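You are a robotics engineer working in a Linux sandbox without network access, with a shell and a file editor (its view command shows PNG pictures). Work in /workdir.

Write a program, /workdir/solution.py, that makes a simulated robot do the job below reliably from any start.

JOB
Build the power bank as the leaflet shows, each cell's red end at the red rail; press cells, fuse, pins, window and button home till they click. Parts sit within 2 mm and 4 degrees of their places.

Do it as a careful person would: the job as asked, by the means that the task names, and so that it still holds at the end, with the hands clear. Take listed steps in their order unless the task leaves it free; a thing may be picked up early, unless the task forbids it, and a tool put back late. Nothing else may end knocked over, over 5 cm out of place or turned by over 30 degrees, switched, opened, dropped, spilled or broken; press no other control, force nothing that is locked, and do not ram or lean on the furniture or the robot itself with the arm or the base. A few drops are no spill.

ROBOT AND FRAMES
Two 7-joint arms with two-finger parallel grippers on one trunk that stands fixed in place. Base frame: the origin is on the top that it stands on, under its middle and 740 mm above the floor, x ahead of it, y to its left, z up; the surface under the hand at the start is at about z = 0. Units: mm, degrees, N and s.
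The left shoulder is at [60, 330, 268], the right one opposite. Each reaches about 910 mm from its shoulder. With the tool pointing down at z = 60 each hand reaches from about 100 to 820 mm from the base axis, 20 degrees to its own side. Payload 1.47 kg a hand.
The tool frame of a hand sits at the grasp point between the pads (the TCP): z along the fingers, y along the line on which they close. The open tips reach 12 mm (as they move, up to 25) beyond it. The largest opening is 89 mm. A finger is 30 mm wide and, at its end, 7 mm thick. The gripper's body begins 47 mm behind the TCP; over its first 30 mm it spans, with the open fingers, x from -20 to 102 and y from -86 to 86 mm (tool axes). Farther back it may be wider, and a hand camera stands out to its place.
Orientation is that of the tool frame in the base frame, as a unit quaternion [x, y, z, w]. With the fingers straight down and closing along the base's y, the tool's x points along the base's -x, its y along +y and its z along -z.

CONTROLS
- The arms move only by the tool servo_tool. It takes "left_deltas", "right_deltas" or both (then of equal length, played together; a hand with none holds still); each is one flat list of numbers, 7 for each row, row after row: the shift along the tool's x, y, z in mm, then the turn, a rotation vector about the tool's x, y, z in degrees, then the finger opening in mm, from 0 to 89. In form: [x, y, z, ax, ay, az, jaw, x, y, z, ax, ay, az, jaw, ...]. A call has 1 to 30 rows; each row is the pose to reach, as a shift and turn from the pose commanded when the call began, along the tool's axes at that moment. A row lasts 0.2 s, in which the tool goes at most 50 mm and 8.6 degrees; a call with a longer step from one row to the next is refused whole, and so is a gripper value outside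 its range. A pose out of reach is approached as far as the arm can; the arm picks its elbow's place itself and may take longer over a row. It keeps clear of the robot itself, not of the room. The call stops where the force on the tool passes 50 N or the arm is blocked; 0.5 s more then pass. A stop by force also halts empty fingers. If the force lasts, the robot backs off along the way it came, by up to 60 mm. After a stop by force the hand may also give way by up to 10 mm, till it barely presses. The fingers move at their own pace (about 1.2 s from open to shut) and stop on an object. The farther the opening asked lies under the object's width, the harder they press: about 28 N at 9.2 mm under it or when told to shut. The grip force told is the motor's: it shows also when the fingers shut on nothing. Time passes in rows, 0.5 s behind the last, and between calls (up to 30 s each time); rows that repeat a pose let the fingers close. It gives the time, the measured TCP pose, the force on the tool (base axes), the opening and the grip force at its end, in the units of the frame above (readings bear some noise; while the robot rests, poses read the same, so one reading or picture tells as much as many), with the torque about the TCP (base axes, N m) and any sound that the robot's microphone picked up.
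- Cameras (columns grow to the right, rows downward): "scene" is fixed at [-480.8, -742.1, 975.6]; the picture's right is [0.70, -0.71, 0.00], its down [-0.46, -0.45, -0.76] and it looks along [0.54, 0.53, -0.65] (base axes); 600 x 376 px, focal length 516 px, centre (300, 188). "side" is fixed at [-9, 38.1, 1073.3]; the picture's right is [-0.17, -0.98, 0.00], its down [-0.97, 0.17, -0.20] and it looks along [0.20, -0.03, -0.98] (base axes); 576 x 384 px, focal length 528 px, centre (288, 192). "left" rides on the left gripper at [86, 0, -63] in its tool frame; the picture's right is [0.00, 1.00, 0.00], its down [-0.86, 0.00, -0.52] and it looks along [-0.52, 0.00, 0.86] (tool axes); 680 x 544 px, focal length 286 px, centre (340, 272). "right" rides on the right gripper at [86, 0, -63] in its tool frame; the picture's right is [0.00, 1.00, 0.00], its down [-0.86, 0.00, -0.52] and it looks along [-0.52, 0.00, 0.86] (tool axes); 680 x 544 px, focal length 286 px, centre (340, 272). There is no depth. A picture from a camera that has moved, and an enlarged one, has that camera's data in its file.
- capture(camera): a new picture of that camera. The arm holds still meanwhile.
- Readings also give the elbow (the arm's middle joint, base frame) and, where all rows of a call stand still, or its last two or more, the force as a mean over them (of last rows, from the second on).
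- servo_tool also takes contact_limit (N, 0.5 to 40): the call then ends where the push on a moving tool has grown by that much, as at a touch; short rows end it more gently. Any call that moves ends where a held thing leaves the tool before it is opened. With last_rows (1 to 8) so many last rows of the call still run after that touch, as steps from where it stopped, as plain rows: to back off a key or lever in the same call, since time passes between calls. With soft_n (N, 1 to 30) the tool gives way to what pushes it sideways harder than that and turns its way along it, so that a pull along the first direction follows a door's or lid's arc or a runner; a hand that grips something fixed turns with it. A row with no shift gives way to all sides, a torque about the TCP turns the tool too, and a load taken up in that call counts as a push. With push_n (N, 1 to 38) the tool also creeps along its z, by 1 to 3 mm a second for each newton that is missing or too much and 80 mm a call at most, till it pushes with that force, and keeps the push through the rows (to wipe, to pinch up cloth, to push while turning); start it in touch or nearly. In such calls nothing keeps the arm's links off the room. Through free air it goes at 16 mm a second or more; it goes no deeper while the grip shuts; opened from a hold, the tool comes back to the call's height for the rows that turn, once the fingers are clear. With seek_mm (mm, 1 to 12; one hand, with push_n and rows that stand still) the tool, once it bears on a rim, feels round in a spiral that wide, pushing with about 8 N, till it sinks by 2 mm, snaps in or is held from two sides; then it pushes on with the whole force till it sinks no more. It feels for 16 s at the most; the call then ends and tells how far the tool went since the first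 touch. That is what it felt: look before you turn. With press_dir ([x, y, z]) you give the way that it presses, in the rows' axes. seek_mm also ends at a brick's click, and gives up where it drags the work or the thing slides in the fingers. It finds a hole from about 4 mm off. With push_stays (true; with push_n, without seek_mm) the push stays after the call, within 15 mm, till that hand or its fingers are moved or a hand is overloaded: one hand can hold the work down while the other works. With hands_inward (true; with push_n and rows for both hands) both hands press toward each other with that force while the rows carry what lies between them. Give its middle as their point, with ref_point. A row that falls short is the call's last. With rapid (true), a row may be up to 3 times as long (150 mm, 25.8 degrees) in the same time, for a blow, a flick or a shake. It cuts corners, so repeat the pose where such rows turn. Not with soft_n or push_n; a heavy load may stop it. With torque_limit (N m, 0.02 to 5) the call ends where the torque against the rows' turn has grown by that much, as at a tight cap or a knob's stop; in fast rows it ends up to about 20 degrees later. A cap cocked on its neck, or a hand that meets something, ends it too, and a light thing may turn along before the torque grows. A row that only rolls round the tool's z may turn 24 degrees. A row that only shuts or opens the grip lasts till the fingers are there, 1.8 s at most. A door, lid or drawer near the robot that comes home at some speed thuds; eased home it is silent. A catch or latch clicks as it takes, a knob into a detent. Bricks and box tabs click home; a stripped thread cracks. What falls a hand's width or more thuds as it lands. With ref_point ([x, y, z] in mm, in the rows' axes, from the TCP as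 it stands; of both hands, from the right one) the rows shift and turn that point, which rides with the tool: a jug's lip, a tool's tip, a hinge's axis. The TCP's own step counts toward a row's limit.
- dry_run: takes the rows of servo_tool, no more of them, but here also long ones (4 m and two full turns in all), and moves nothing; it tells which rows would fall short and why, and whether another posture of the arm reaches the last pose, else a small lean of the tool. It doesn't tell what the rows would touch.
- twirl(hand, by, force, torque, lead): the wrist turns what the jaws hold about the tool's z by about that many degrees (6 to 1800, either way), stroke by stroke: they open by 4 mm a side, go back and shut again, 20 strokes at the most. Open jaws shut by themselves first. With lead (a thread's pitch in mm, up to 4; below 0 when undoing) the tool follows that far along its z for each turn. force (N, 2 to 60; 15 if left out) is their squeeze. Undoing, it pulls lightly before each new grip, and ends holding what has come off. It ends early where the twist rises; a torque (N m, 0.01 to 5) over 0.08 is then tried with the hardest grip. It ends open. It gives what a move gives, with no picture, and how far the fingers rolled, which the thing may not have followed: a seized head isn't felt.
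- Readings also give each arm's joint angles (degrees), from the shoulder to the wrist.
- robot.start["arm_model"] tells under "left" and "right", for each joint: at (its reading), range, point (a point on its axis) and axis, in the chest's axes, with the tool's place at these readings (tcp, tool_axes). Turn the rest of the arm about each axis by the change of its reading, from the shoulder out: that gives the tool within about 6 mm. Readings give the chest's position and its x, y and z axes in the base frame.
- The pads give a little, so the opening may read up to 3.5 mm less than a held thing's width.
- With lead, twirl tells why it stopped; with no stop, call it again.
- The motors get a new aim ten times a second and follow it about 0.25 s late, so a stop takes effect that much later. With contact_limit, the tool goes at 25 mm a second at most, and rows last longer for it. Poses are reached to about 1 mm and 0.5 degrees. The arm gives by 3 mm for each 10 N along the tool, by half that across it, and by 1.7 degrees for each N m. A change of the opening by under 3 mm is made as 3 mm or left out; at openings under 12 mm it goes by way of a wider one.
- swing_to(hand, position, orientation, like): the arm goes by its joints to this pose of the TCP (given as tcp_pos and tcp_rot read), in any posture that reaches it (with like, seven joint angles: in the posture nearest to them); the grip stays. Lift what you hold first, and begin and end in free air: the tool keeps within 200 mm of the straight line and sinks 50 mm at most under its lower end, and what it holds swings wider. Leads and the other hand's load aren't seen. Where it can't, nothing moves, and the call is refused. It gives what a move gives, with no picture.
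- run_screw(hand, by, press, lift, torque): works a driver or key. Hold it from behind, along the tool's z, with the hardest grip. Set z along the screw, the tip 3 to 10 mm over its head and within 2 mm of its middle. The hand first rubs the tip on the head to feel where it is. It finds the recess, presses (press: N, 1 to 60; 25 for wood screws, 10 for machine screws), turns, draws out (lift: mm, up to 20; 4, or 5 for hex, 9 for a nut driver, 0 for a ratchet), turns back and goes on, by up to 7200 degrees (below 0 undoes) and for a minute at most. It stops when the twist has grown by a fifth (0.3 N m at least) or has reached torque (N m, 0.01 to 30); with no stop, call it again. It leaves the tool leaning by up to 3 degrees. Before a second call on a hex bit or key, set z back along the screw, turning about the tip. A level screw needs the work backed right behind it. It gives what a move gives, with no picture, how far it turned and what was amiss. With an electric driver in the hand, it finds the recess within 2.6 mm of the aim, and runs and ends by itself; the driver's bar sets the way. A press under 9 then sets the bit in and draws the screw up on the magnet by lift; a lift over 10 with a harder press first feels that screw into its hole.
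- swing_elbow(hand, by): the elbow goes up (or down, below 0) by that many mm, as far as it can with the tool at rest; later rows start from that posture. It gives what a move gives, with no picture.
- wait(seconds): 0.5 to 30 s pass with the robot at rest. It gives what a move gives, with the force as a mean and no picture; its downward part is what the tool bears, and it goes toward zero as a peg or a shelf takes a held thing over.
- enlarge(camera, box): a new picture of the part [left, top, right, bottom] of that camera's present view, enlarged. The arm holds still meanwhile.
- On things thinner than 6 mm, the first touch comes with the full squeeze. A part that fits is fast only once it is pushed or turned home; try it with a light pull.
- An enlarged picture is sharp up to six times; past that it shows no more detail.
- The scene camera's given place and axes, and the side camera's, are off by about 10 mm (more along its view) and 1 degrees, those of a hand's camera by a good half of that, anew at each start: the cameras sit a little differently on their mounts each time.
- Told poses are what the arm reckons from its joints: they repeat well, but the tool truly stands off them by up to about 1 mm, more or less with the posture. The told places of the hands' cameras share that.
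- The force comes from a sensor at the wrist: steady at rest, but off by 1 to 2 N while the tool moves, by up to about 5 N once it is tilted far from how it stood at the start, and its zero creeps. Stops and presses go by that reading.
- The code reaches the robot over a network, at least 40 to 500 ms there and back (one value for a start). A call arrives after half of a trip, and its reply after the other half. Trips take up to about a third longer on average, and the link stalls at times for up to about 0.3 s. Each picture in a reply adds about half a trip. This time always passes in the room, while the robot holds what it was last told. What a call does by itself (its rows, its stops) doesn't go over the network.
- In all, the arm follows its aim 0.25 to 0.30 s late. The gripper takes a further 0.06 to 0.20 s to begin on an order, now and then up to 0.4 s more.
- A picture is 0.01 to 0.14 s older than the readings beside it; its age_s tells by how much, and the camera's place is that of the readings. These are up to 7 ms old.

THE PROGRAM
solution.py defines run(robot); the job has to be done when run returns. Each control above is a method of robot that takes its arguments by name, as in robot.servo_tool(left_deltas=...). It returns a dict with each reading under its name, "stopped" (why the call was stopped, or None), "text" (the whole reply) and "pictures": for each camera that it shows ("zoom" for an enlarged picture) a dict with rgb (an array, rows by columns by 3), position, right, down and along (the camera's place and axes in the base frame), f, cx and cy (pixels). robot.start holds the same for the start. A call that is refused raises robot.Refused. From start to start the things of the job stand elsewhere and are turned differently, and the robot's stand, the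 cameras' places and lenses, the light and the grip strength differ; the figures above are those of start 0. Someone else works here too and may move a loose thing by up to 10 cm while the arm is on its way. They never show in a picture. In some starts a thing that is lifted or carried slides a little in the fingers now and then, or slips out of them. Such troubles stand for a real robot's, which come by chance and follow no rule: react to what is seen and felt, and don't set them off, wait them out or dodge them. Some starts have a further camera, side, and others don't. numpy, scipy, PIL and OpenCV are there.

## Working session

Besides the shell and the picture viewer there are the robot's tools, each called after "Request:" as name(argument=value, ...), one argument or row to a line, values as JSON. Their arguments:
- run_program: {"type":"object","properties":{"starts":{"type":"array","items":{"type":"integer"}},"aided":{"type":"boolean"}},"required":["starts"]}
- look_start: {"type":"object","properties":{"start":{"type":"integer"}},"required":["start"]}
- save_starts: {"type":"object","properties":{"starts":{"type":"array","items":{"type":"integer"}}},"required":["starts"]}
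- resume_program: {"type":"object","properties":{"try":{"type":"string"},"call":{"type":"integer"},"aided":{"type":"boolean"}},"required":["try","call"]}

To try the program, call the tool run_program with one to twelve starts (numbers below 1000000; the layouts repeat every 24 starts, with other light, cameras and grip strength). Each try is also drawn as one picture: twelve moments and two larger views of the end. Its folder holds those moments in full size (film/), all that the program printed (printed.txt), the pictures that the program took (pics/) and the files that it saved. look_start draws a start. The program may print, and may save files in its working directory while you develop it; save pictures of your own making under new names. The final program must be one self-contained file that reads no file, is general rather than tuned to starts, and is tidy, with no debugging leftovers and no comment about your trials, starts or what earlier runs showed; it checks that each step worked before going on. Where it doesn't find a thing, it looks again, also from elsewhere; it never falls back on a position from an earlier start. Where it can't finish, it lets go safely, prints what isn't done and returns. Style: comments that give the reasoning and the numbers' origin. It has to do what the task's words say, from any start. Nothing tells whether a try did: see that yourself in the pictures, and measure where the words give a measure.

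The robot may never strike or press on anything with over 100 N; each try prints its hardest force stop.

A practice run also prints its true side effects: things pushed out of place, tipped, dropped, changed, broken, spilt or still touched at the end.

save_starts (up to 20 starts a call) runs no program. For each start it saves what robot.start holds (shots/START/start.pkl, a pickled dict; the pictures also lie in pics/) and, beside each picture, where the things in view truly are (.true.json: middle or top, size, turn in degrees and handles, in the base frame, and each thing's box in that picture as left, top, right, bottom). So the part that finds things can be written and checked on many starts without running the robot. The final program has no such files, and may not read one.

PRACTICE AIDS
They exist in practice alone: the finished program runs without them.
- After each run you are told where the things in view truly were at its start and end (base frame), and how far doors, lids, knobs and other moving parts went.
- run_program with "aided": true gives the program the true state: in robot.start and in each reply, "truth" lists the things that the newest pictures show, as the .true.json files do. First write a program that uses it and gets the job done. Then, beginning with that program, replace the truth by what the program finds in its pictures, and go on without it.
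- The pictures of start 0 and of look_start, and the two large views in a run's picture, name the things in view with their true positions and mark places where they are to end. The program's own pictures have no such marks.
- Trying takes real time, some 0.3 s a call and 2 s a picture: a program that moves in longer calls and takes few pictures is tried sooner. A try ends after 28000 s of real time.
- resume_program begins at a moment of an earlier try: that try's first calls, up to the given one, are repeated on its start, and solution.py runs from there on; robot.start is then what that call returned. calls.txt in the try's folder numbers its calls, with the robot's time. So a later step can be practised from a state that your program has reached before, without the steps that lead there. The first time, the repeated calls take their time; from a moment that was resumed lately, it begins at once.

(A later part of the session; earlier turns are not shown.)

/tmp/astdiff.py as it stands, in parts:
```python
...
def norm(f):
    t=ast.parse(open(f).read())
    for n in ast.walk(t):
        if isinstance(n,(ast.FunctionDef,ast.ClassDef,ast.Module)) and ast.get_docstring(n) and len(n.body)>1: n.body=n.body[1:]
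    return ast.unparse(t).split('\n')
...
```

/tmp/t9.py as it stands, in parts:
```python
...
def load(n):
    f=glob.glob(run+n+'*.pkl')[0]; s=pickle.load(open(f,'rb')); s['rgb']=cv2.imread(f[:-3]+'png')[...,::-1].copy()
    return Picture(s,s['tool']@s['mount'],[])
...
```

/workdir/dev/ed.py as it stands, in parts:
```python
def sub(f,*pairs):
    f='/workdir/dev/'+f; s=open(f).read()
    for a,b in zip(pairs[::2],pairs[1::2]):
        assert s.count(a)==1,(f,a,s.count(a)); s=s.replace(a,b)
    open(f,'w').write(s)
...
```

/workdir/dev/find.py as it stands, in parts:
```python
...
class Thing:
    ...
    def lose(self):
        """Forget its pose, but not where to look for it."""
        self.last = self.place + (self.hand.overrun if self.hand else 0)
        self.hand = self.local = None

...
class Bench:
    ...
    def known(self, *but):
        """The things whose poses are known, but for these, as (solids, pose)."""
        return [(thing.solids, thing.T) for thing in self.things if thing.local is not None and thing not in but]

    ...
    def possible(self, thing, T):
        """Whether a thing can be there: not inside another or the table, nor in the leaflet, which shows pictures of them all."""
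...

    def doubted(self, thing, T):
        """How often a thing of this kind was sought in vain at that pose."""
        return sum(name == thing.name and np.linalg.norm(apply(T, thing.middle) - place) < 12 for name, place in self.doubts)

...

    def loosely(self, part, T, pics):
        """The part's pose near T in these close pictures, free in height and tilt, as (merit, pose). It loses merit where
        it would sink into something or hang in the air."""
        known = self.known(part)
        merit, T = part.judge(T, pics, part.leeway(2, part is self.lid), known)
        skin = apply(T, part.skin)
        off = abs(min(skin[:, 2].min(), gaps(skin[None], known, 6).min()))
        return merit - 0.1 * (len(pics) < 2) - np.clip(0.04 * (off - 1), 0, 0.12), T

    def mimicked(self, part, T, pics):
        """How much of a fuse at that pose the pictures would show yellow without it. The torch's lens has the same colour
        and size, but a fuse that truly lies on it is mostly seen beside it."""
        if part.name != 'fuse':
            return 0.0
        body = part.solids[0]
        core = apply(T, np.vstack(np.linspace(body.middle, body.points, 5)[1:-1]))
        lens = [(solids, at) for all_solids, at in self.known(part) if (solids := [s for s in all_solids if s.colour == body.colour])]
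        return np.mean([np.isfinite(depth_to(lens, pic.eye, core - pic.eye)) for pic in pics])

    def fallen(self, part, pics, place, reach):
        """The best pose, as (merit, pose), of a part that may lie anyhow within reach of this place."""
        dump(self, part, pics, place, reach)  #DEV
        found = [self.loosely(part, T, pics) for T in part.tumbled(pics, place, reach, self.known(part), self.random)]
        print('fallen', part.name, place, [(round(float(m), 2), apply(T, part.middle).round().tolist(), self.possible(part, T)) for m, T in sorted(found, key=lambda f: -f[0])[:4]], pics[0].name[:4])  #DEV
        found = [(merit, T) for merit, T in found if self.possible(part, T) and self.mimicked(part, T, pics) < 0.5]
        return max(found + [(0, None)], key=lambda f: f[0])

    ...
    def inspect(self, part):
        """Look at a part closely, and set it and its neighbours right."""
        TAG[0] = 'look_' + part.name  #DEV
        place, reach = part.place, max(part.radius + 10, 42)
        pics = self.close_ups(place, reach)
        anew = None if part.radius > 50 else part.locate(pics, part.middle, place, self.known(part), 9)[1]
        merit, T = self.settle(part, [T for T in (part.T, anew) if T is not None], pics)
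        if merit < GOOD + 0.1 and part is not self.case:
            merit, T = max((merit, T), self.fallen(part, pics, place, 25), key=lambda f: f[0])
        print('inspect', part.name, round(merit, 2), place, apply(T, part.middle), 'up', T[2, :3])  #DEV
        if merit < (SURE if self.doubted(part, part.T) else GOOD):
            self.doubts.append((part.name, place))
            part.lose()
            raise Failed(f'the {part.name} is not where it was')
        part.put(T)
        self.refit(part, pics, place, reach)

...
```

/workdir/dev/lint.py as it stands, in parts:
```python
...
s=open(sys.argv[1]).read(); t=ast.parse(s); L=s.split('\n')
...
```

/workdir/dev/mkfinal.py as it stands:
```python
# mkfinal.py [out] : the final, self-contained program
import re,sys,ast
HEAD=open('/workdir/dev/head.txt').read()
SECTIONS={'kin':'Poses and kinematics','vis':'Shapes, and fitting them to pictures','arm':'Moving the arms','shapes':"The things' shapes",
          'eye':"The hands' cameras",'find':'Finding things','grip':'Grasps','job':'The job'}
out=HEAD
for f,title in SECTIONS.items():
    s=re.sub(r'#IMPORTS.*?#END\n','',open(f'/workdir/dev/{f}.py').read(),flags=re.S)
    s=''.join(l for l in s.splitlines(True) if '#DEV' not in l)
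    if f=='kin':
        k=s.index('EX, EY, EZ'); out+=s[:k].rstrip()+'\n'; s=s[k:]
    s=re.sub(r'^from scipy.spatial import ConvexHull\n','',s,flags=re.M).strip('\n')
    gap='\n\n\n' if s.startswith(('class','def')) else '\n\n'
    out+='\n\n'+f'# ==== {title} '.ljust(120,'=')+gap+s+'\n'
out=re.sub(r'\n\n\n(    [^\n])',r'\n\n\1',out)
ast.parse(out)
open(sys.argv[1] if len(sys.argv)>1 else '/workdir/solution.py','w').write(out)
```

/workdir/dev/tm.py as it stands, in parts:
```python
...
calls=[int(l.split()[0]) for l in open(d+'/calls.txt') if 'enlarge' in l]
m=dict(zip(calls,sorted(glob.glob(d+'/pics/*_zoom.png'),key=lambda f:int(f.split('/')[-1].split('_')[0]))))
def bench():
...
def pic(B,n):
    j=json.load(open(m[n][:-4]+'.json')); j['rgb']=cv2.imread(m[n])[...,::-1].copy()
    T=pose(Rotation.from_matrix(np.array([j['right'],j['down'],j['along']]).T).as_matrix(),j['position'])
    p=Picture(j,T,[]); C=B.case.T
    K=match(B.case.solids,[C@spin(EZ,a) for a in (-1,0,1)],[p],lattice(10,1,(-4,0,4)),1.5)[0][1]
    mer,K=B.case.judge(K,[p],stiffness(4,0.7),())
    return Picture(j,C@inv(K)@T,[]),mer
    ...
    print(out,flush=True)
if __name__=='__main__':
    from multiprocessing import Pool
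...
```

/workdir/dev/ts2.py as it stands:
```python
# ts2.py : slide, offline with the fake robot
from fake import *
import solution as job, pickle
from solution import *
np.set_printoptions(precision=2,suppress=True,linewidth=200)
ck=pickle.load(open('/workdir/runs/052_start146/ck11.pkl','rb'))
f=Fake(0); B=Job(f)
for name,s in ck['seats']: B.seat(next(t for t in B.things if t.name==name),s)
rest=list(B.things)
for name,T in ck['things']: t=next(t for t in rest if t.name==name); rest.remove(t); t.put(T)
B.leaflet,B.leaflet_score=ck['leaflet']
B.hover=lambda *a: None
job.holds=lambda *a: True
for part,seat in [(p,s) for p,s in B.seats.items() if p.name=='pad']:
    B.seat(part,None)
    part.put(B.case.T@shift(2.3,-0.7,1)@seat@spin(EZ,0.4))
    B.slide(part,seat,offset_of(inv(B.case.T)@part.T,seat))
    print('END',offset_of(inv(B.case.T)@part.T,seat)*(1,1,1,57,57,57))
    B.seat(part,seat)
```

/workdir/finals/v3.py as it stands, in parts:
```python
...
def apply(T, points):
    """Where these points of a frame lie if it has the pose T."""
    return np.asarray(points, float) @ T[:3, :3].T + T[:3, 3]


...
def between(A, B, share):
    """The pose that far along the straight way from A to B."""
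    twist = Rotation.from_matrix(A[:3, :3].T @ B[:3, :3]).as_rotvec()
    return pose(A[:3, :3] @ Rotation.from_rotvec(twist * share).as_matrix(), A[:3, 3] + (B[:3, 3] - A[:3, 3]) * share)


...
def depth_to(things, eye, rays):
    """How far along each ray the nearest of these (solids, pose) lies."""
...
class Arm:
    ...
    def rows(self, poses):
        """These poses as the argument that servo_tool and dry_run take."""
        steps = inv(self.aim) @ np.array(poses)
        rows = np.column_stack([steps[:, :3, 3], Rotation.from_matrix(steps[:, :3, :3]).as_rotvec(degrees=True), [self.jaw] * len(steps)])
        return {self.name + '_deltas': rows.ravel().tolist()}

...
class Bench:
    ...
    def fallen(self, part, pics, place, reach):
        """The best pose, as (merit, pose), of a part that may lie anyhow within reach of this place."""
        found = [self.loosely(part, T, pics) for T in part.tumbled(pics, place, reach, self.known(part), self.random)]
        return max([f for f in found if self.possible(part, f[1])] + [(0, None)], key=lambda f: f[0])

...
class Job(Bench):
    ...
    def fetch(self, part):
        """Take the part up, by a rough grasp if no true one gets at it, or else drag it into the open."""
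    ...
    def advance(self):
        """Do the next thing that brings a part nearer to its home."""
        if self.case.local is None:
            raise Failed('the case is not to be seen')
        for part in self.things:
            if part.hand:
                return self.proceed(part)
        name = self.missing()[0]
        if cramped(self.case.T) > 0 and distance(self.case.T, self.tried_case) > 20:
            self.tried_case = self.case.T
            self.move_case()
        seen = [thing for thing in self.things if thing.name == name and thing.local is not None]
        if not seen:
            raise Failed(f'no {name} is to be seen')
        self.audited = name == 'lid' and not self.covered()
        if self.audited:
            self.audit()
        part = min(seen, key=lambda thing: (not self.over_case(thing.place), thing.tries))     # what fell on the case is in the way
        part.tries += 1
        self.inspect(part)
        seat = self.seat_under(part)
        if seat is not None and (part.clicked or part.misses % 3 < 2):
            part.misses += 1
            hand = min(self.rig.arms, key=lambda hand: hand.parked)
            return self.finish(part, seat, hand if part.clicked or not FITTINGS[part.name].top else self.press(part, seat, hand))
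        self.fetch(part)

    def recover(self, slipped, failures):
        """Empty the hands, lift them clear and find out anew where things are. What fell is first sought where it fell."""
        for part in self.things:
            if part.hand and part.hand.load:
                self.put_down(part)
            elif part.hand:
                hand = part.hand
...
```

```bash
cd /workdir/dev; export OMP_NUM_THREADS=1 OPENBLAS_NUM_THREADS=1 PYTHONPATH=$PYTHONPATH:.:.. PYTHONDONTWRITEBYTECODE=1
python3 - <<'E'
from ed import *
sub('find.py','''        found = [(merit, T) for merit, T in found if self.possible(part, T) and self.mimicked(part, T, pics) < 0.5]
        return max(found + [(0, None)], key=lambda f: f[0])''','''        return max([f for f in found if self.possible(part, f[1])] + [(0, None)], key=lambda f: f[0])''')
between('find.py','    def mimicked(self, part, T, pics):','    def fallen(self, part','')
sub('find.py','''    def loosely(self, part, T, pics):
        """The part's pose near T in these close pictures, free in height and tilt, as (merit, pose). It loses merit where
        it would sink into something or hang in the air."""''','''    def mimicked(self, part, T, pics):
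        """The share of a fuse at that pose that the pictures would show yellow without it: the torch's lens has its colour
        and its size. A fuse that truly lies on the torch is mostly seen beside the lens."""
        if part.name != 'fuse':
            return 0.0
        body = part.solids[0]
        core = apply(T, np.vstack(np.linspace(body.middle, body.points, 5)[1:-1]))
        lens = [(alike, at) for solids, at in self.known(part) if (alike := [s for s in solids if s.colour == body.colour])]
        return np.mean([np.isfinite(depth_to(lens, pic.eye, core - pic.eye)) for pic in pics])

    def loosely(self, part, T, pics):
        """The part's pose near T in these close pictures, free in height and tilt, as (merit, pose). It loses merit where
        it would sink into something or hang in the air, and where something else explains what is seen."""''',
"np.clip(0.04 * (off - 1), 0, 0.12), T","np.clip(0.04 * (off - 1), 0, 0.12) - 0.6 * self.mimicked(part, T, pics), T",
'''            self.doubts.append((part.name, place))
            part.lose()
''','''            self.doubt(part)
''',
'''    def doubted(self, thing, T):''','''    def doubt(self, thing):
        """Give a thing up as lost, and note that it was sought in vain where it seemed to be."""
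        self.doubts.append((thing.name, thing.place))
        thing.lose()

    def doubted(self, thing, T):''')
sub('job.py','''        self.fetch(part)

    def recover''','''        try:
            self.fetch(part)
        except NoWay:
            if part.misses in (3, 6) and not part.hand:             # what no hand gets at, time and again, may be a look-alike
                self.doubt(part)
            raise

    def recover''')
E
cd ..; python3 dev/mkfinal.py && python3 dev/lint.py solution.py; diff finals/v3.py solution.py; cd dev; python3 tm.py | grep -A2 case; python3 ts2.py
```

```text
lines 2756 long []
unused ['_']
undefined set()
no doc ['unit', 'pose', 'shift', 'inv', 'distance', 'angle_between', 'pose_of', 'eye', 'inside', 'T', 'q', 'gap', 'enlarged', 'T', 'place', 'rim', 'direct', 'judged', 'tool']
self attrs never set set()
1500a1501,1505
>     def doubt(self, thing):
>         """Give a thing up as lost, and note that it was sought in vain where it seemed to be."""
>         self.doubts.append((thing.name, thing.place))
>         thing.lose()
> 
1556a1562,1571
>     def mimicked(self, part, T, pics):
>         """The share of a fuse at that pose that the pictures would show yellow without it: the torch's lens has its colour
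>         and its size. A fuse that truly lies on the torch is mostly seen beside the lens."""
>         if part.name != 'fuse':
>             return 0.0
>         body = part.solids[0]
>         core = apply(T, np.vstack(np.linspace(body.middle, body.points, 5)[1:-1]))
>         lens = [(alike, at) for solids, at in self.known(part) if (alike := [s for s in solids if s.colour == body.colour])]
>         return np.mean([np.isfinite(depth_to(lens, pic.eye, core - pic.eye)) for pic in pics])
> 
1559c1574
<         it would sink into something or hang in the air."""
---
>         it would sink into something or hang in the air, and where something else explains what is seen."""
1564c1579
<         return merit - 0.1 * (len(pics) < 2) - np.clip(0.04 * (off - 1), 0, 0.12), T
---
>         return merit - 0.1 * (len(pics) < 2) - np.clip(0.04 * (off - 1), 0, 0.12) - 0.6 * self.mimicked(part, T, pics), T
1604,1605c1619
<             self.doubts.append((part.name, place))
<             part.lose()
---
>             self.doubt(part)
2660c2674,2679
<         self.fetch(part)
---
>         try:
>             self.fetch(part)
>         except NoWay:
>             if part.misses in (3, 6) and not part.hand:             # what no hand gets at, time and again, may be a look-alike
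>                 self.doubt(part)
>             raise
(219, 221) case [0.76 0.71]
   0.42 poss False at [70.67 -8.79 12.49] up [-0.87 -0.31 -0.37] pen -4.0 mim 0.00
   0.38 poss False at [ 67.87 -13.94   7.49] up [-0.17 -0.98  0.03] pen -4.4 mim 0.00
--
(215, 217) case [0.87 0.85]
   0.35 poss True at [62.37 35.04 11.19] up [-0.26 -0.37 -0.89] pen -1.9 mim 0.44
   0.34 poss True at [61.05 34.69 12.18] up [-0.06 -0.38 -0.92] pen -2.0 mim 0.35
--
(249, 251) case [0.79 0.82]
   0.44 poss False at [75.53 -3.97  8.78] up [-0.9   0.42 -0.13] pen -3.5 mim 0.00
   0.43 poss True at [71.24 -3.59 17.95] up [-0.98 -0.15  0.09] pen -3.3 mim 0.00
--
(285, 287) case [0.79 0.78]
   0.47 poss True at [72.07 -6.42 15.07] up [-0.3   0.95 -0.06] pen -2.3 mim 0.00
   0.46 poss False at [ 72.33 -11.71  16.32] up [ 0.36 -0.89 -0.29] pen -3.5 mim 0.00
--
(195, 199) case [0.84 0.67]
   0.94 poss True at [ 75.65 -22.58  21.02] up [-0.01 -1.   -0.02] pen 0.3 mim 0.00
   0.94 poss True at [ 75.65 -22.58  21.03] up [ 0.01  1.   -0.02] pen 0.3 mim 0.00
END [ 0.1  -0.03  2.5  -0.02  0.    0.04]
END [ 0.1  -0.02  2.5  -0.   -0.    0.  ]
```

```bash
cd /workdir; cp solution.py finals/v4.py; cp -r dev dev_bak8
```

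```text
(no output)
```

Request:
run_program(
  starts=[153,154,155,156,157,172],
)

```text
start 153: the program ran to its end; ended at 1531 s after 1026 calls; force stops 0; side effects: none; picture: runs/054_start153/film.png
truly, at the start (base frame, mm): power bank case middle [213.0, -70.0, 13.0], turned -90.0 degrees; socket board middle [233.0, 195.0, 12.0], turned -174.0 degrees; torch module middle [221.0, 352.0, 8.0], turned 180.0 degrees; cell pad middle [228.0, -312.0, 14.0], turned -90.0 degrees; cell pad middle [183.0, -312.0, 14.0], turned -90.0 degrees; power bank lid middle [310.0, -312.0, 18.0], turned -90.0 degrees; flat fuse middle [248.0, 145.0, 15.0], turned -88.0 degrees; round cell middle [320.0, 272.0, 14.0], turned -88.0 degrees; round cell middle [304.0, 365.0, 9.0], turned -78.0 degrees; round cell middle [322.0, 200.0, 14.0], turned -88.0 degrees; round cell middle [323.0, 164.0, 14.0], turned -88.0 degrees; round cell middle [324.0, 128.0, 14.0], turned 92.0 degrees; round cell middle [325.0, 92.0, 14.0], turned -88.0 degrees; corner pin middle [172.0, 235.0, 11.0], turned -25.0 degrees; corner pin middle [340.0, 243.0, 11.0], turned -161.0 degrees; corner pin middle [133.0, 225.0, 7.0], turned -4.0 degrees
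truly, at the end (base frame, mm): power bank case middle [211.0, -68.0, 13.0], turned -91.0 degrees; socket board middle [194.0, -136.0, 11.0], turned -91.0 degrees; torch module middle [235.0, -136.0, 11.0], turned -91.0 degrees; cell pad middle [232.0, -52.0, 24.0], turned -91.0 degrees; cell pad middle [192.0, -52.0, 24.0], turned -91.0 degrees; power bank lid middle [211.0, -68.0, 26.0], turned -91.0 degrees; flat fuse middle [219.0, -136.0, 14.0], turned -90.0 degrees; round cell middle [211.0, -63.0, 13.0], turned -91.0 degrees; round cell middle [212.0, 4.0, 13.0], turned -90.0 degrees; round cell middle [211.0, -41.0, 13.0], turned -90.0 degrees; round cell middle [212.0, -19.0, 12.0], turned -91.0 degrees; round cell middle [211.0, -85.0, 12.0], turned -91.0 degrees; round cell middle [211.0, -107.0, 12.0], turned -90.0 degrees; corner pin middle [238.0, -165.0, 15.0], turned -125.0 degrees; corner pin middle [240.0, 28.0, 16.0], turned 101.0 degrees; corner pin middle [182.0, -165.0, 16.0], turned 22.0 degrees
Fitted: board; 17 to go.
Looking again, as the fingers met something at the torch.
Fitted: torch; 16 to go.
Fitted: fuse; 15 to go.
Fitted: cell; 14 to go.
Fitted: cell; 13 to go.
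Fitted: cell; 12 to go.
Fitted: cell; 11 to go.
Fitted: cell; 10 to go.
Fitted: cell; 9 to go.
Fitted: pad; 8 to go.
Fitted: pad; 7 to go.
Fitted: lid; 6 to go.
Fitted: pin; 5 to go.
Fitted: pin; 4 to go.
Fitted: pin; 3 to go.
Fitted: pin; 2 to go.
Fitted: window; 1 to go.
Fitted: button; 0 to go.

start 154: the program ran to its end; ended at 1812 s after 1149 calls; force stops 0; side effects: none; picture: runs/054_start154/film.png
truly, at the start (base frame, mm): power bank case middle [198.0, -94.0, 13.0], turned -5.0 degrees; socket board middle [315.0, 381.0, 8.0], turned 170.0 degrees; torch module middle [162.0, 324.0, 8.0], turned -147.0 degrees; cell pad middle [228.0, -312.0, 14.0], turned -90.0 degrees; cell pad middle [183.0, -312.0, 14.0], turned -90.0 degrees; power bank lid middle [310.0, -312.0, 18.0], turned -90.0 degrees; flat fuse middle [301.0, -4.0, 3.0], turned -134.0 degrees; round cell middle [249.0, 383.0, 9.0], turned -84.0 degrees; round cell middle [313.0, 239.0, 14.0], turned 90.0 degrees; round cell middle [313.0, 203.0, 14.0], turned -90.0 degrees; round cell middle [313.0, 167.0, 14.0], turned -90.0 degrees; round cell middle [409.0, 137.0, 9.0], turned -177.0 degrees; round cell middle [313.0, 95.0, 14.0], turned -90.0 degrees; corner pin middle [251.0, 220.0, 11.0], turned -151.0 degrees; corner pin middle [253.0, 169.0, 11.0], turned 26.0 degrees; corner pin middle [394.0, 242.0, 7.0], turned 81.0 degrees
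truly, at the end (base frame, mm): power bank case middle [244.0, -122.0, 13.0], turned -7.0 degrees; socket board middle [309.0, -147.0, 11.0], turned -7.0 degrees; torch module middle [314.0, -106.0, 11.0], turned -7.0 degrees; cell pad middle [229.0, -100.0, 25.0], turned 173.0 degrees; cell pad middle [224.0, -140.0, 25.0], turned -7.0 degrees; power bank lid middle [243.0, -122.0, 26.0], turned -7.0 degrees; flat fuse middle [312.0, -122.0, 14.0], turned -7.0 degrees; round cell middle [194.0, -116.0, 12.0], turned -7.0 degrees; round cell middle [260.0, -124.0, 13.0], turned -7.0 degrees; round cell middle [216.0, -119.0, 13.0], turned -7.0 degrees; round cell middle [238.0, -122.0, 12.0], turned -7.0 degrees; round cell middle [172.0, -114.0, 12.0], turned 173.0 degrees; round cell middle [282.0, -127.0, 13.0], turned -7.0 degrees; corner pin middle [151.0, -83.0, 16.0], turned -175.0 degrees; corner pin middle [336.0, -161.0, 16.0], turned -147.0 degrees; corner pin middle [145.0, -139.0, 16.0], turned 110.0 degrees
Looking again, as the left hand missed the board.
Fitted: board; 17 to go.
Fitted: torch; 16 to go.
Fitted: fuse; 15 to go.
Fitted: cell; 14 to go.
Fitted: cell; 13 to go.
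Fitted: cell; 12 to go.
Fitted: cell; 11 to go.
Fitted: cell; 10 to go.
Fitted: cell; 9 to go.
Fitted: pad; 8 to go.
Fitted: pad; 7 to go.
Fitted: lid; 6 to go.
Fitted: pin; 5 to go.
Fitted: pin; 4 to go.
Fitted: pin; 3 to go.
Fitted: pin; 2 to go.
Fitted: window; 1 to go.
Fitted: button; 0 to go.

start 155: the program ran to its end; ended at 1790 s after 1123 calls; force stops 0; side effects: none; picture: runs/054_start155/film.png
truly, at the start (base frame, mm): power bank case middle [213.0, -70.0, 13.0], turned -90.0 degrees; socket board middle [307.0, 375.0, 8.0], turned 151.0 degrees; torch module middle [214.0, 168.0, 12.0], turned -94.0 degrees; cell pad middle [228.0, -312.0, 14.0], turned -90.0 degrees; cell pad middle [183.0, -312.0, 14.0], turned -90.0 degrees; power bank lid middle [310.0, -312.0, 18.0], turned -90.0 degrees; flat fuse middle [296.0, 0.0, 3.0], turned 161.0 degrees; round cell middle [256.0, 273.0, 14.0], turned -87.0 degrees; round cell middle [313.0, 239.0, 14.0], turned 90.0 degrees; round cell middle [313.0, 203.0, 14.0], turned -90.0 degrees; round cell middle [313.0, 167.0, 14.0], turned -90.0 degrees; round cell middle [313.0, 131.0, 14.0], turned 90.0 degrees; round cell middle [313.0, 95.0, 14.0], turned -90.0 degrees; corner pin middle [139.0, 164.0, 10.0], turned 176.0 degrees; corner pin middle [384.0, 314.0, 7.0], turned 160.0 degrees; corner pin middle [196.0, 314.0, 10.0], turned 63.0 degrees
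truly, at the end (base frame, mm): power bank case middle [211.0, -61.0, 13.0], turned -91.0 degrees; socket board middle [194.0, -129.0, 11.0], turned -91.0 degrees; torch module middle [236.0, -130.0, 11.0], turned -90.0 degrees; cell pad middle [232.0, -45.0, 25.0], turned 89.0 degrees; cell pad middle [191.0, -45.0, 25.0], turned -90.0 degrees; power bank lid middle [212.0, -61.0, 26.0], turned -91.0 degrees; flat fuse middle [219.0, -129.0, 14.0], turned -90.0 degrees; round cell middle [211.0, -100.0, 12.0], turned 90.0 degrees; round cell middle [212.0, -34.0, 13.0], turned -91.0 degrees; round cell middle [212.0, 11.0, 13.0], turned -90.0 degrees; round cell middle [212.0, -11.0, 13.0], turned -90.0 degrees; round cell middle [211.0, -56.0, 13.0], turned -91.0 degrees; round cell middle [211.0, -78.0, 12.0], turned -91.0 degrees; corner pin middle [182.0, -157.0, 15.0], turned 90.0 degrees; corner pin middle [240.0, 35.0, 16.0], turned -78.0 degrees; corner pin middle [238.0, -158.0, 15.0], turned -76.0 degrees
Fitted: board; 17 to go.
Fitted: torch; 16 to go.
Fitted: fuse; 15 to go.
Fitted: cell; 14 to go.
Fitted: cell; 13 to go.
Looking again, as the cell is not under the hand.
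Fitted: cell; 12 to go.
Fitted: cell; 11 to go.
Fitted: cell; 10 to go.
Fitted: cell; 9 to go.
Fitted: pad; 8 to go.
Fitted: pad; 7 to go.
Fitted: lid; 6 to go.
Fitted: pin; 5 to go.
Fitted: pin; 4 to go.
Looking again, as the right hand has lost its part.
Fitted: pin; 3 to go.
Looking again, as the right hand has lost its part.
Fitted: pin; 2 to go.
Fitted: window; 1 to go.
Fitted: button; 0 to go.

start 156: the program ran to its end; ended at 1814 s after 1180 calls; force stops 0; side effects: none; picture: runs/054_start156/film.png
truly, at the start (base frame, mm): power bank case middle [188.0, -72.0, 13.0], turned -85.0 degrees; socket board middle [372.0, 353.0, 8.0], turned 80.0 degrees; torch module middle [161.0, 200.0, 12.0], turned -16.0 degrees; cell pad middle [228.0, -312.0, 14.0], turned -90.0 degrees; cell pad middle [183.0, -312.0, 14.0], turned -90.0 degrees; power bank lid middle [310.0, -312.0, 18.0], turned -90.0 degrees; flat fuse middle [279.0, 25.0, 3.0], turned 162.0 degrees; round cell middle [305.0, 390.0, 9.0], turned 6.0 degrees; round cell middle [313.0, 239.0, 14.0], turned 90.0 degrees; round cell middle [313.0, 203.0, 14.0], turned -90.0 degrees; round cell middle [313.0, 167.0, 14.0], turned -90.0 degrees; round cell middle [313.0, 131.0, 14.0], turned 90.0 degrees; round cell middle [313.0, 95.0, 14.0], turned -90.0 degrees; corner pin middle [221.0, 251.0, 11.0], turned 24.0 degrees; corner pin middle [215.0, 411.0, 7.0], turned 29.0 degrees; corner pin middle [271.0, 292.0, 11.0], turned -82.0 degrees
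truly, at the end (base frame, mm): power bank case middle [212.0, -51.0, 13.0], turned -87.0 degrees; socket board middle [199.0, -120.0, 11.0], turned -86.0 degrees; torch module middle [241.0, -118.0, 11.0], turned -87.0 degrees; cell pad middle [192.0, -36.0, 25.0], turned 93.0 degrees; cell pad middle [231.0, -34.0, 25.0], turned -87.0 degrees; power bank lid middle [212.0, -51.0, 26.0], turned -87.0 degrees; flat fuse middle [224.0, -119.0, 14.0], turned 94.0 degrees; round cell middle [208.0, 21.0, 13.0], turned -87.0 degrees; round cell middle [213.0, -68.0, 13.0], turned -87.0 degrees; round cell middle [210.0, -24.0, 13.0], turned -86.0 degrees; round cell middle [209.0, -1.0, 13.0], turned -86.0 degrees; round cell middle [212.0, -46.0, 13.0], turned -86.0 degrees; round cell middle [214.0, -90.0, 12.0], turned -86.0 degrees; corner pin middle [246.0, -146.0, 16.0], turned 105.0 degrees; corner pin middle [190.0, -149.0, 16.0], turned -75.0 degrees; corner pin middle [178.0, 44.0, 16.0], turned 104.0 degrees
Fitted: board; 17 to go.
Fitted: torch; 16 to go.
Looking again, as the fuse has slid in the fingers.
Fitted: fuse; 15 to go.
Fitted: cell; 14 to go.
Fitted: cell; 13 to go.
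Fitted: cell; 12 to go.
Fitted: cell; 11 to go.
Fitted: cell; 10 to go.
Fitted: cell; 9 to go.
Fitted: pad; 8 to go.
Fitted: pad; 7 to go.
Looking again, as no lid is to be seen.
Fitted: lid; 6 to go.
Fitted: pin; 5 to go.
Fitted: pin; 4 to go.
Fitted: pin; 3 to go.
Fitted: pin; 2 to go.
Fitted: window; 1 to go.
Fitted: button; 0 to go.

start 157: the program ran to its end; ended at 2108 s after 1191 calls; force stops 0; side effects: none; picture: runs/054_start157/film.png
truly, at the start (base frame, mm): power bank case middle [213.0, -70.0, 13.0], turned -90.0 degrees; socket board middle [312.0, 279.0, 12.0], turned 71.0 degrees; torch module middle [182.0, 375.0, 8.0], turned 78.0 degrees; cell pad middle [229.0, -308.0, 14.0], turned -88.0 degrees; cell pad middle [184.0, -310.0, 14.0], turned -88.0 degrees; power bank lid middle [311.0, -305.0, 18.0], turned -88.0 degrees; flat fuse middle [214.0, 160.0, 7.0], turned 160.0 degrees; round cell middle [385.0, 359.0, 9.0], turned -14.0 degrees; round cell middle [313.0, 239.0, 14.0], turned 90.0 degrees; round cell middle [313.0, 203.0, 14.0], turned -90.0 degrees; round cell middle [313.0, 167.0, 14.0], turned -90.0 degrees; round cell middle [313.0, 131.0, 14.0], turned 90.0 degrees; round cell middle [313.0, 95.0, 14.0], turned -90.0 degrees; corner pin middle [130.0, 257.0, 7.0], turned -148.0 degrees; corner pin middle [285.0, 341.0, 7.0], turned -63.0 degrees; corner pin middle [224.0, 313.0, 10.0], turned 57.0 degrees
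truly, at the end (base frame, mm): power bank case middle [209.0, -56.0, 13.0], turned -91.0 degrees; socket board middle [191.0, -124.0, 11.0], turned -92.0 degrees; torch module middle [233.0, -124.0, 11.0], turned -90.0 degrees; cell pad middle [230.0, -39.0, 24.0], turned 89.0 degrees; cell pad middle [190.0, -39.0, 24.0], turned -91.0 degrees; power bank lid middle [209.0, -55.0, 26.0], turned -91.0 degrees; flat fuse middle [216.0, -124.0, 14.0], turned -91.0 degrees; round cell middle [211.0, 16.0, 13.0], turned -92.0 degrees; round cell middle [209.0, -72.0, 13.0], turned -91.0 degrees; round cell middle [210.0, -28.0, 13.0], turned -91.0 degrees; round cell middle [210.0, -6.0, 13.0], turned -91.0 degrees; round cell middle [209.0, -50.0, 12.0], turned -91.0 degrees; round cell middle [208.0, -95.0, 13.0], turned 88.0 degrees; corner pin middle [179.0, -151.0, 16.0], turned 120.0 degrees; corner pin middle [235.0, -153.0, 15.0], turned 90.0 degrees; corner pin middle [183.0, 41.0, 16.0], turned -98.0 degrees
Fitted: board; 17 to go.
Fitted: torch; 16 to go.
Looking again, as the right hand missed the fuse.
Fitted: fuse; 15 to go.
Fitted: cell; 14 to go.
Fitted: cell; 13 to go.
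Fitted: cell; 12 to go.
Fitted: cell; 11 to go.
Looking again, as the left hand has lost its part.
Fitted: cell; 10 to go.
Fitted: cell; 9 to go.
Fitted: pad; 8 to go.
Fitted: pad; 7 to go.
Fitted: lid; 6 to go.
Fitted: pin; 5 to go.
Fitted: pin; 4 to go.
Fitted: pin; 3 to go.
Fitted: pin; 2 to go.
Fitted: window; 1 to go.
Fitted: button; 0 to go.

start 172: the program ran to its end; ended at 1618 s after 1085 calls; force stops 0; side effects: none; picture: runs/054_start172/film.png
truly, at the start (base frame, mm): power bank case middle [200.0, -73.0, 13.0], turned -91.0 degrees; socket board middle [385.0, 387.0, 8.0], turned -53.0 degrees; torch module middle [238.0, 210.0, 12.0], turned -90.0 degrees; cell pad middle [228.0, -312.0, 14.0], turned -90.0 degrees; cell pad middle [183.0, -312.0, 14.0], turned -90.0 degrees; power bank lid middle [310.0, -312.0, 18.0], turned -90.0 degrees; flat fuse middle [197.0, 162.0, 7.0], turned -39.0 degrees; round cell middle [252.0, 407.0, 9.0], turned 126.0 degrees; round cell middle [313.0, 239.0, 14.0], turned 90.0 degrees; round cell middle [313.0, 203.0, 14.0], turned -90.0 degrees; round cell middle [313.0, 167.0, 14.0], turned -90.0 degrees; round cell middle [313.0, 131.0, 14.0], turned 90.0 degrees; round cell middle [313.0, 95.0, 14.0], turned -90.0 degrees; corner pin middle [137.0, 194.0, 9.0], turned 155.0 degrees; corner pin middle [195.0, 293.0, 11.0], turned -106.0 degrees; corner pin middle [336.0, 343.0, 7.0], turned 158.0 degrees
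truly, at the end (base frame, mm): power bank case middle [194.0, -67.0, 13.0], turned -92.0 degrees; socket board middle [174.0, -134.0, 11.0], turned -92.0 degrees; torch module middle [217.0, -136.0, 11.0], turned -92.0 degrees; cell pad middle [175.0, -50.0, 24.0], turned 88.0 degrees; cell pad middle [215.0, -51.0, 25.0], turned -92.0 degrees; power bank lid middle [194.0, -67.0, 26.0], turned -92.0 degrees; flat fuse middle [200.0, -135.0, 14.0], turned -92.0 degrees; round cell middle [197.0, 5.0, 12.0], turned -93.0 degrees; round cell middle [194.0, -84.0, 13.0], turned -92.0 degrees; round cell middle [196.0, -40.0, 13.0], turned -93.0 degrees; round cell middle [196.0, -17.0, 13.0], turned -92.0 degrees; round cell middle [195.0, -62.0, 13.0], turned -92.0 degrees; round cell middle [193.0, -106.0, 13.0], turned -92.0 degrees; corner pin middle [218.0, -165.0, 16.0], turned -59.0 degrees; corner pin middle [162.0, -162.0, 16.0], turned 33.0 degrees; corner pin middle [226.0, 28.0, 16.0], turned 85.0 degrees
Fitted: board; 17 to go.
Fitted: torch; 16 to go.
Fitted: fuse; 15 to go.
Fitted: cell; 14 to go.
Fitted: cell; 13 to go.
Fitted: cell; 12 to go.
Fitted: cell; 11 to go.
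Fitted: cell; 10 to go.
Fitted: cell; 9 to go.
Fitted: pad; 8 to go.
Fitted: pad; 7 to go.
Fitted: lid; 6 to go.
Fitted: pin; 5 to go.
Fitted: pin; 4 to go.
Fitted: pin; 3 to go.
Fitted: pin; 2 to go.
Fitted: window; 1 to go.
Fitted: button; 0 to go.
```

```bash
cd /workdir; cmp solution.py finals/v4.py && echo "solution.py is v4"; ls -d runs/05[3-9]*; cat dev/ends.py; python3 dev/ends.py 054 a
```

```text
solution.py is v4
runs/053_start147
runs/053_start148
runs/053_start149
runs/053_start150
runs/053_start151
runs/053_start152
runs/054_start153
runs/054_start154
runs/054_start155
runs/054_start156
runs/054_start157
runs/054_start172
# ends.py run : for each try the picture before the lid and the last one
import sys,glob,json,cv2,numpy as np
rows=[]
for d in sorted(glob.glob(f'/workdir/runs/{sys.argv[1]}_start*')):
    fs=sorted(glob.glob(d+'/pics/*_zoom.json'),key=lambda f:int(f.split('/')[-1].split('_')[0]))
    aim=[]
    for f in fs:
        j=json.load(open(f)); r=np.array(j['along'])+np.array(j['right'])*(340-j['cx'])/j['f']+np.array(j['down'])*(272-j['cy'])/j['f']
        p=np.array(j['position']); aim.append(p+r*(15-p[2])/r[2])
    aim=np.array(aim)
    ks=[k for k in range(60,len(fs)) if np.linalg.norm(aim[k,:2]-(310,-312))<45 and json.load(open(fs[k]))['f']<560]
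    k=ks[0] if ks else len(fs)//2
    while np.linalg.norm(aim[k-1,:2]-(310,-312))<120: k-=1
    ims=[]
    for i in ((k-1,len(fs)-1) if len(sys.argv)<3 else (k-1,k-2)):
        im=cv2.resize(cv2.imread(fs[i][:-4]+'png'),(400,320),interpolation=cv2.INTER_AREA); im=np.clip(255*(im/255.)**0.75,0,255).astype(np.uint8)
        cv2.putText(im,d.split('start')[-1]+' '+fs[i].split('/')[-1][:-10],(4,16),0,.55,(0,255,255),2); ims.append(im)
    rows.append(np.hstack(ims))
while len(rows)%2: rows.append(0*rows[0])
cv2.imwrite('/tmp/a.png',np.vstack([np.hstack(rows[i:i+2]) for i in range(0,len(rows),2)]))
```

View /tmp/a.png

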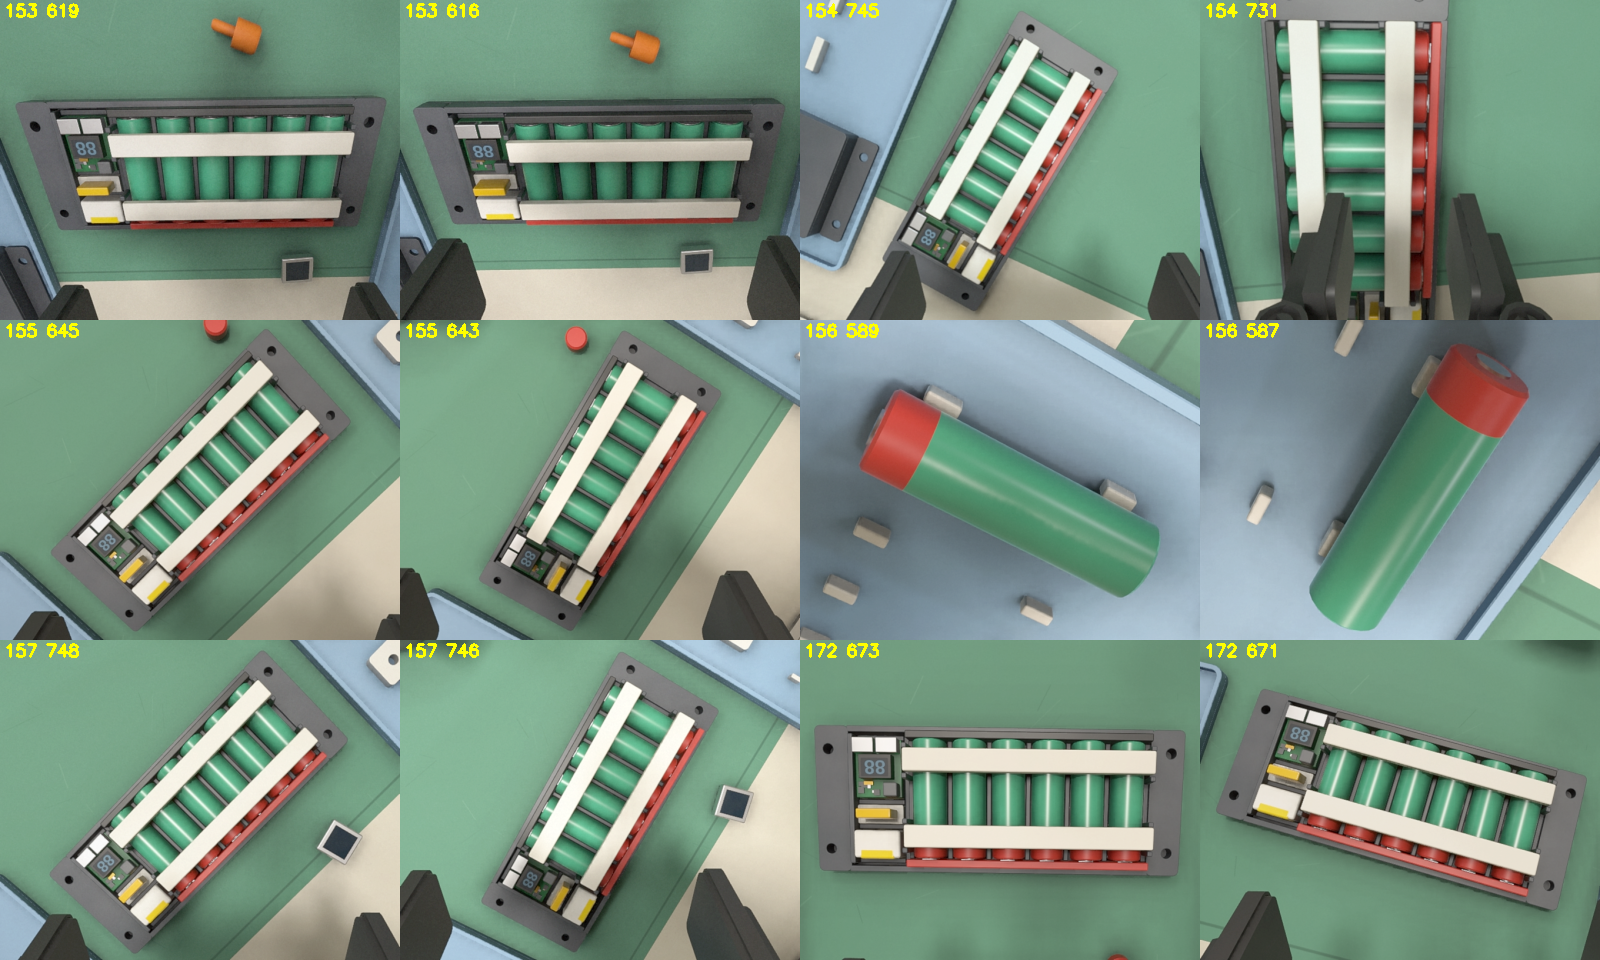

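```bash
cd /workdir; cat > dev/ends2.py <<'E'
# ends2.py runs... : per try, the last close picture of the open case, and the last picture of all
import sys,glob,cv2,numpy as np
from multiprocessing import Pool
def one(d):
    fs=sorted(glob.glob(d+'/pics/*_zoom.png'),key=lambda f:int(f.split('/')[-1].split('_')[0]))
    def red(f):
        h=cv2.cvtColor(cv2.imread(f,cv2.IMREAD_REDUCED_COLOR_4),cv2.COLOR_BGR2HSV)
        r=(((h[...,0]<6)|(h[...,0]>172))&(h[...,1]>130)).astype(np.uint8)
        n,_,st,_=cv2.connectedComponentsWithStats(r)
        return n>1 and np.hypot(st[1:,2],st[1:,3]).max()>50 and (st[1:,4]/(st[1:,2]**2+st[1:,3]**2))[np.hypot(st[1:,2],st[1:,3]).argmax()]<0.12
    import json
    def at(f):
        j=json.load(open(f[:-3]+'json')); r=np.array(j['along'])+np.array(j['right'])*(340-j['cx'])/j['f']+np.array(j['down'])*(272-j['cy'])/j['f']
        p=np.array(j['position']); return (p+r*(15-p[2])/r[2])[:2]
    c=at(fs[-1]); ks=[k for k in range(len(fs)-1,0,-1) if np.linalg.norm(at(fs[k])-c)<35 and red(fs[k])][:2]
    ims=[]
    for i in (ks[-1] if ks else 0,len(fs)-1):
        im=cv2.resize(cv2.imread(fs[i]),(330,264),interpolation=cv2.INTER_AREA); im=np.clip(255*(im/255.)**0.7,0,255).astype(np.uint8)
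        cv2.putText(im,d.split('start')[-1]+' '+fs[i].split('/')[-1][:-9],(4,16),0,.55,(0,255,255),2); ims.append(im)
    return np.hstack(ims)
if __name__=='__main__':
    ds=[d for r in sys.argv[1:] for d in sorted(glob.glob(f'/workdir/runs/{r}_start*'))]
    with Pool(2) as p: rows=p.map(one,ds,1)
    while len(rows)%3: rows.append(0*rows[0])
    cv2.imwrite('/tmp/b.png',np.vstack([np.hstack(rows[i:i+3]) for i in range(0,len(rows),3)]))
E
timeout 40 python3 dev/ends2.py 053 054
```

```text
(no output)
```

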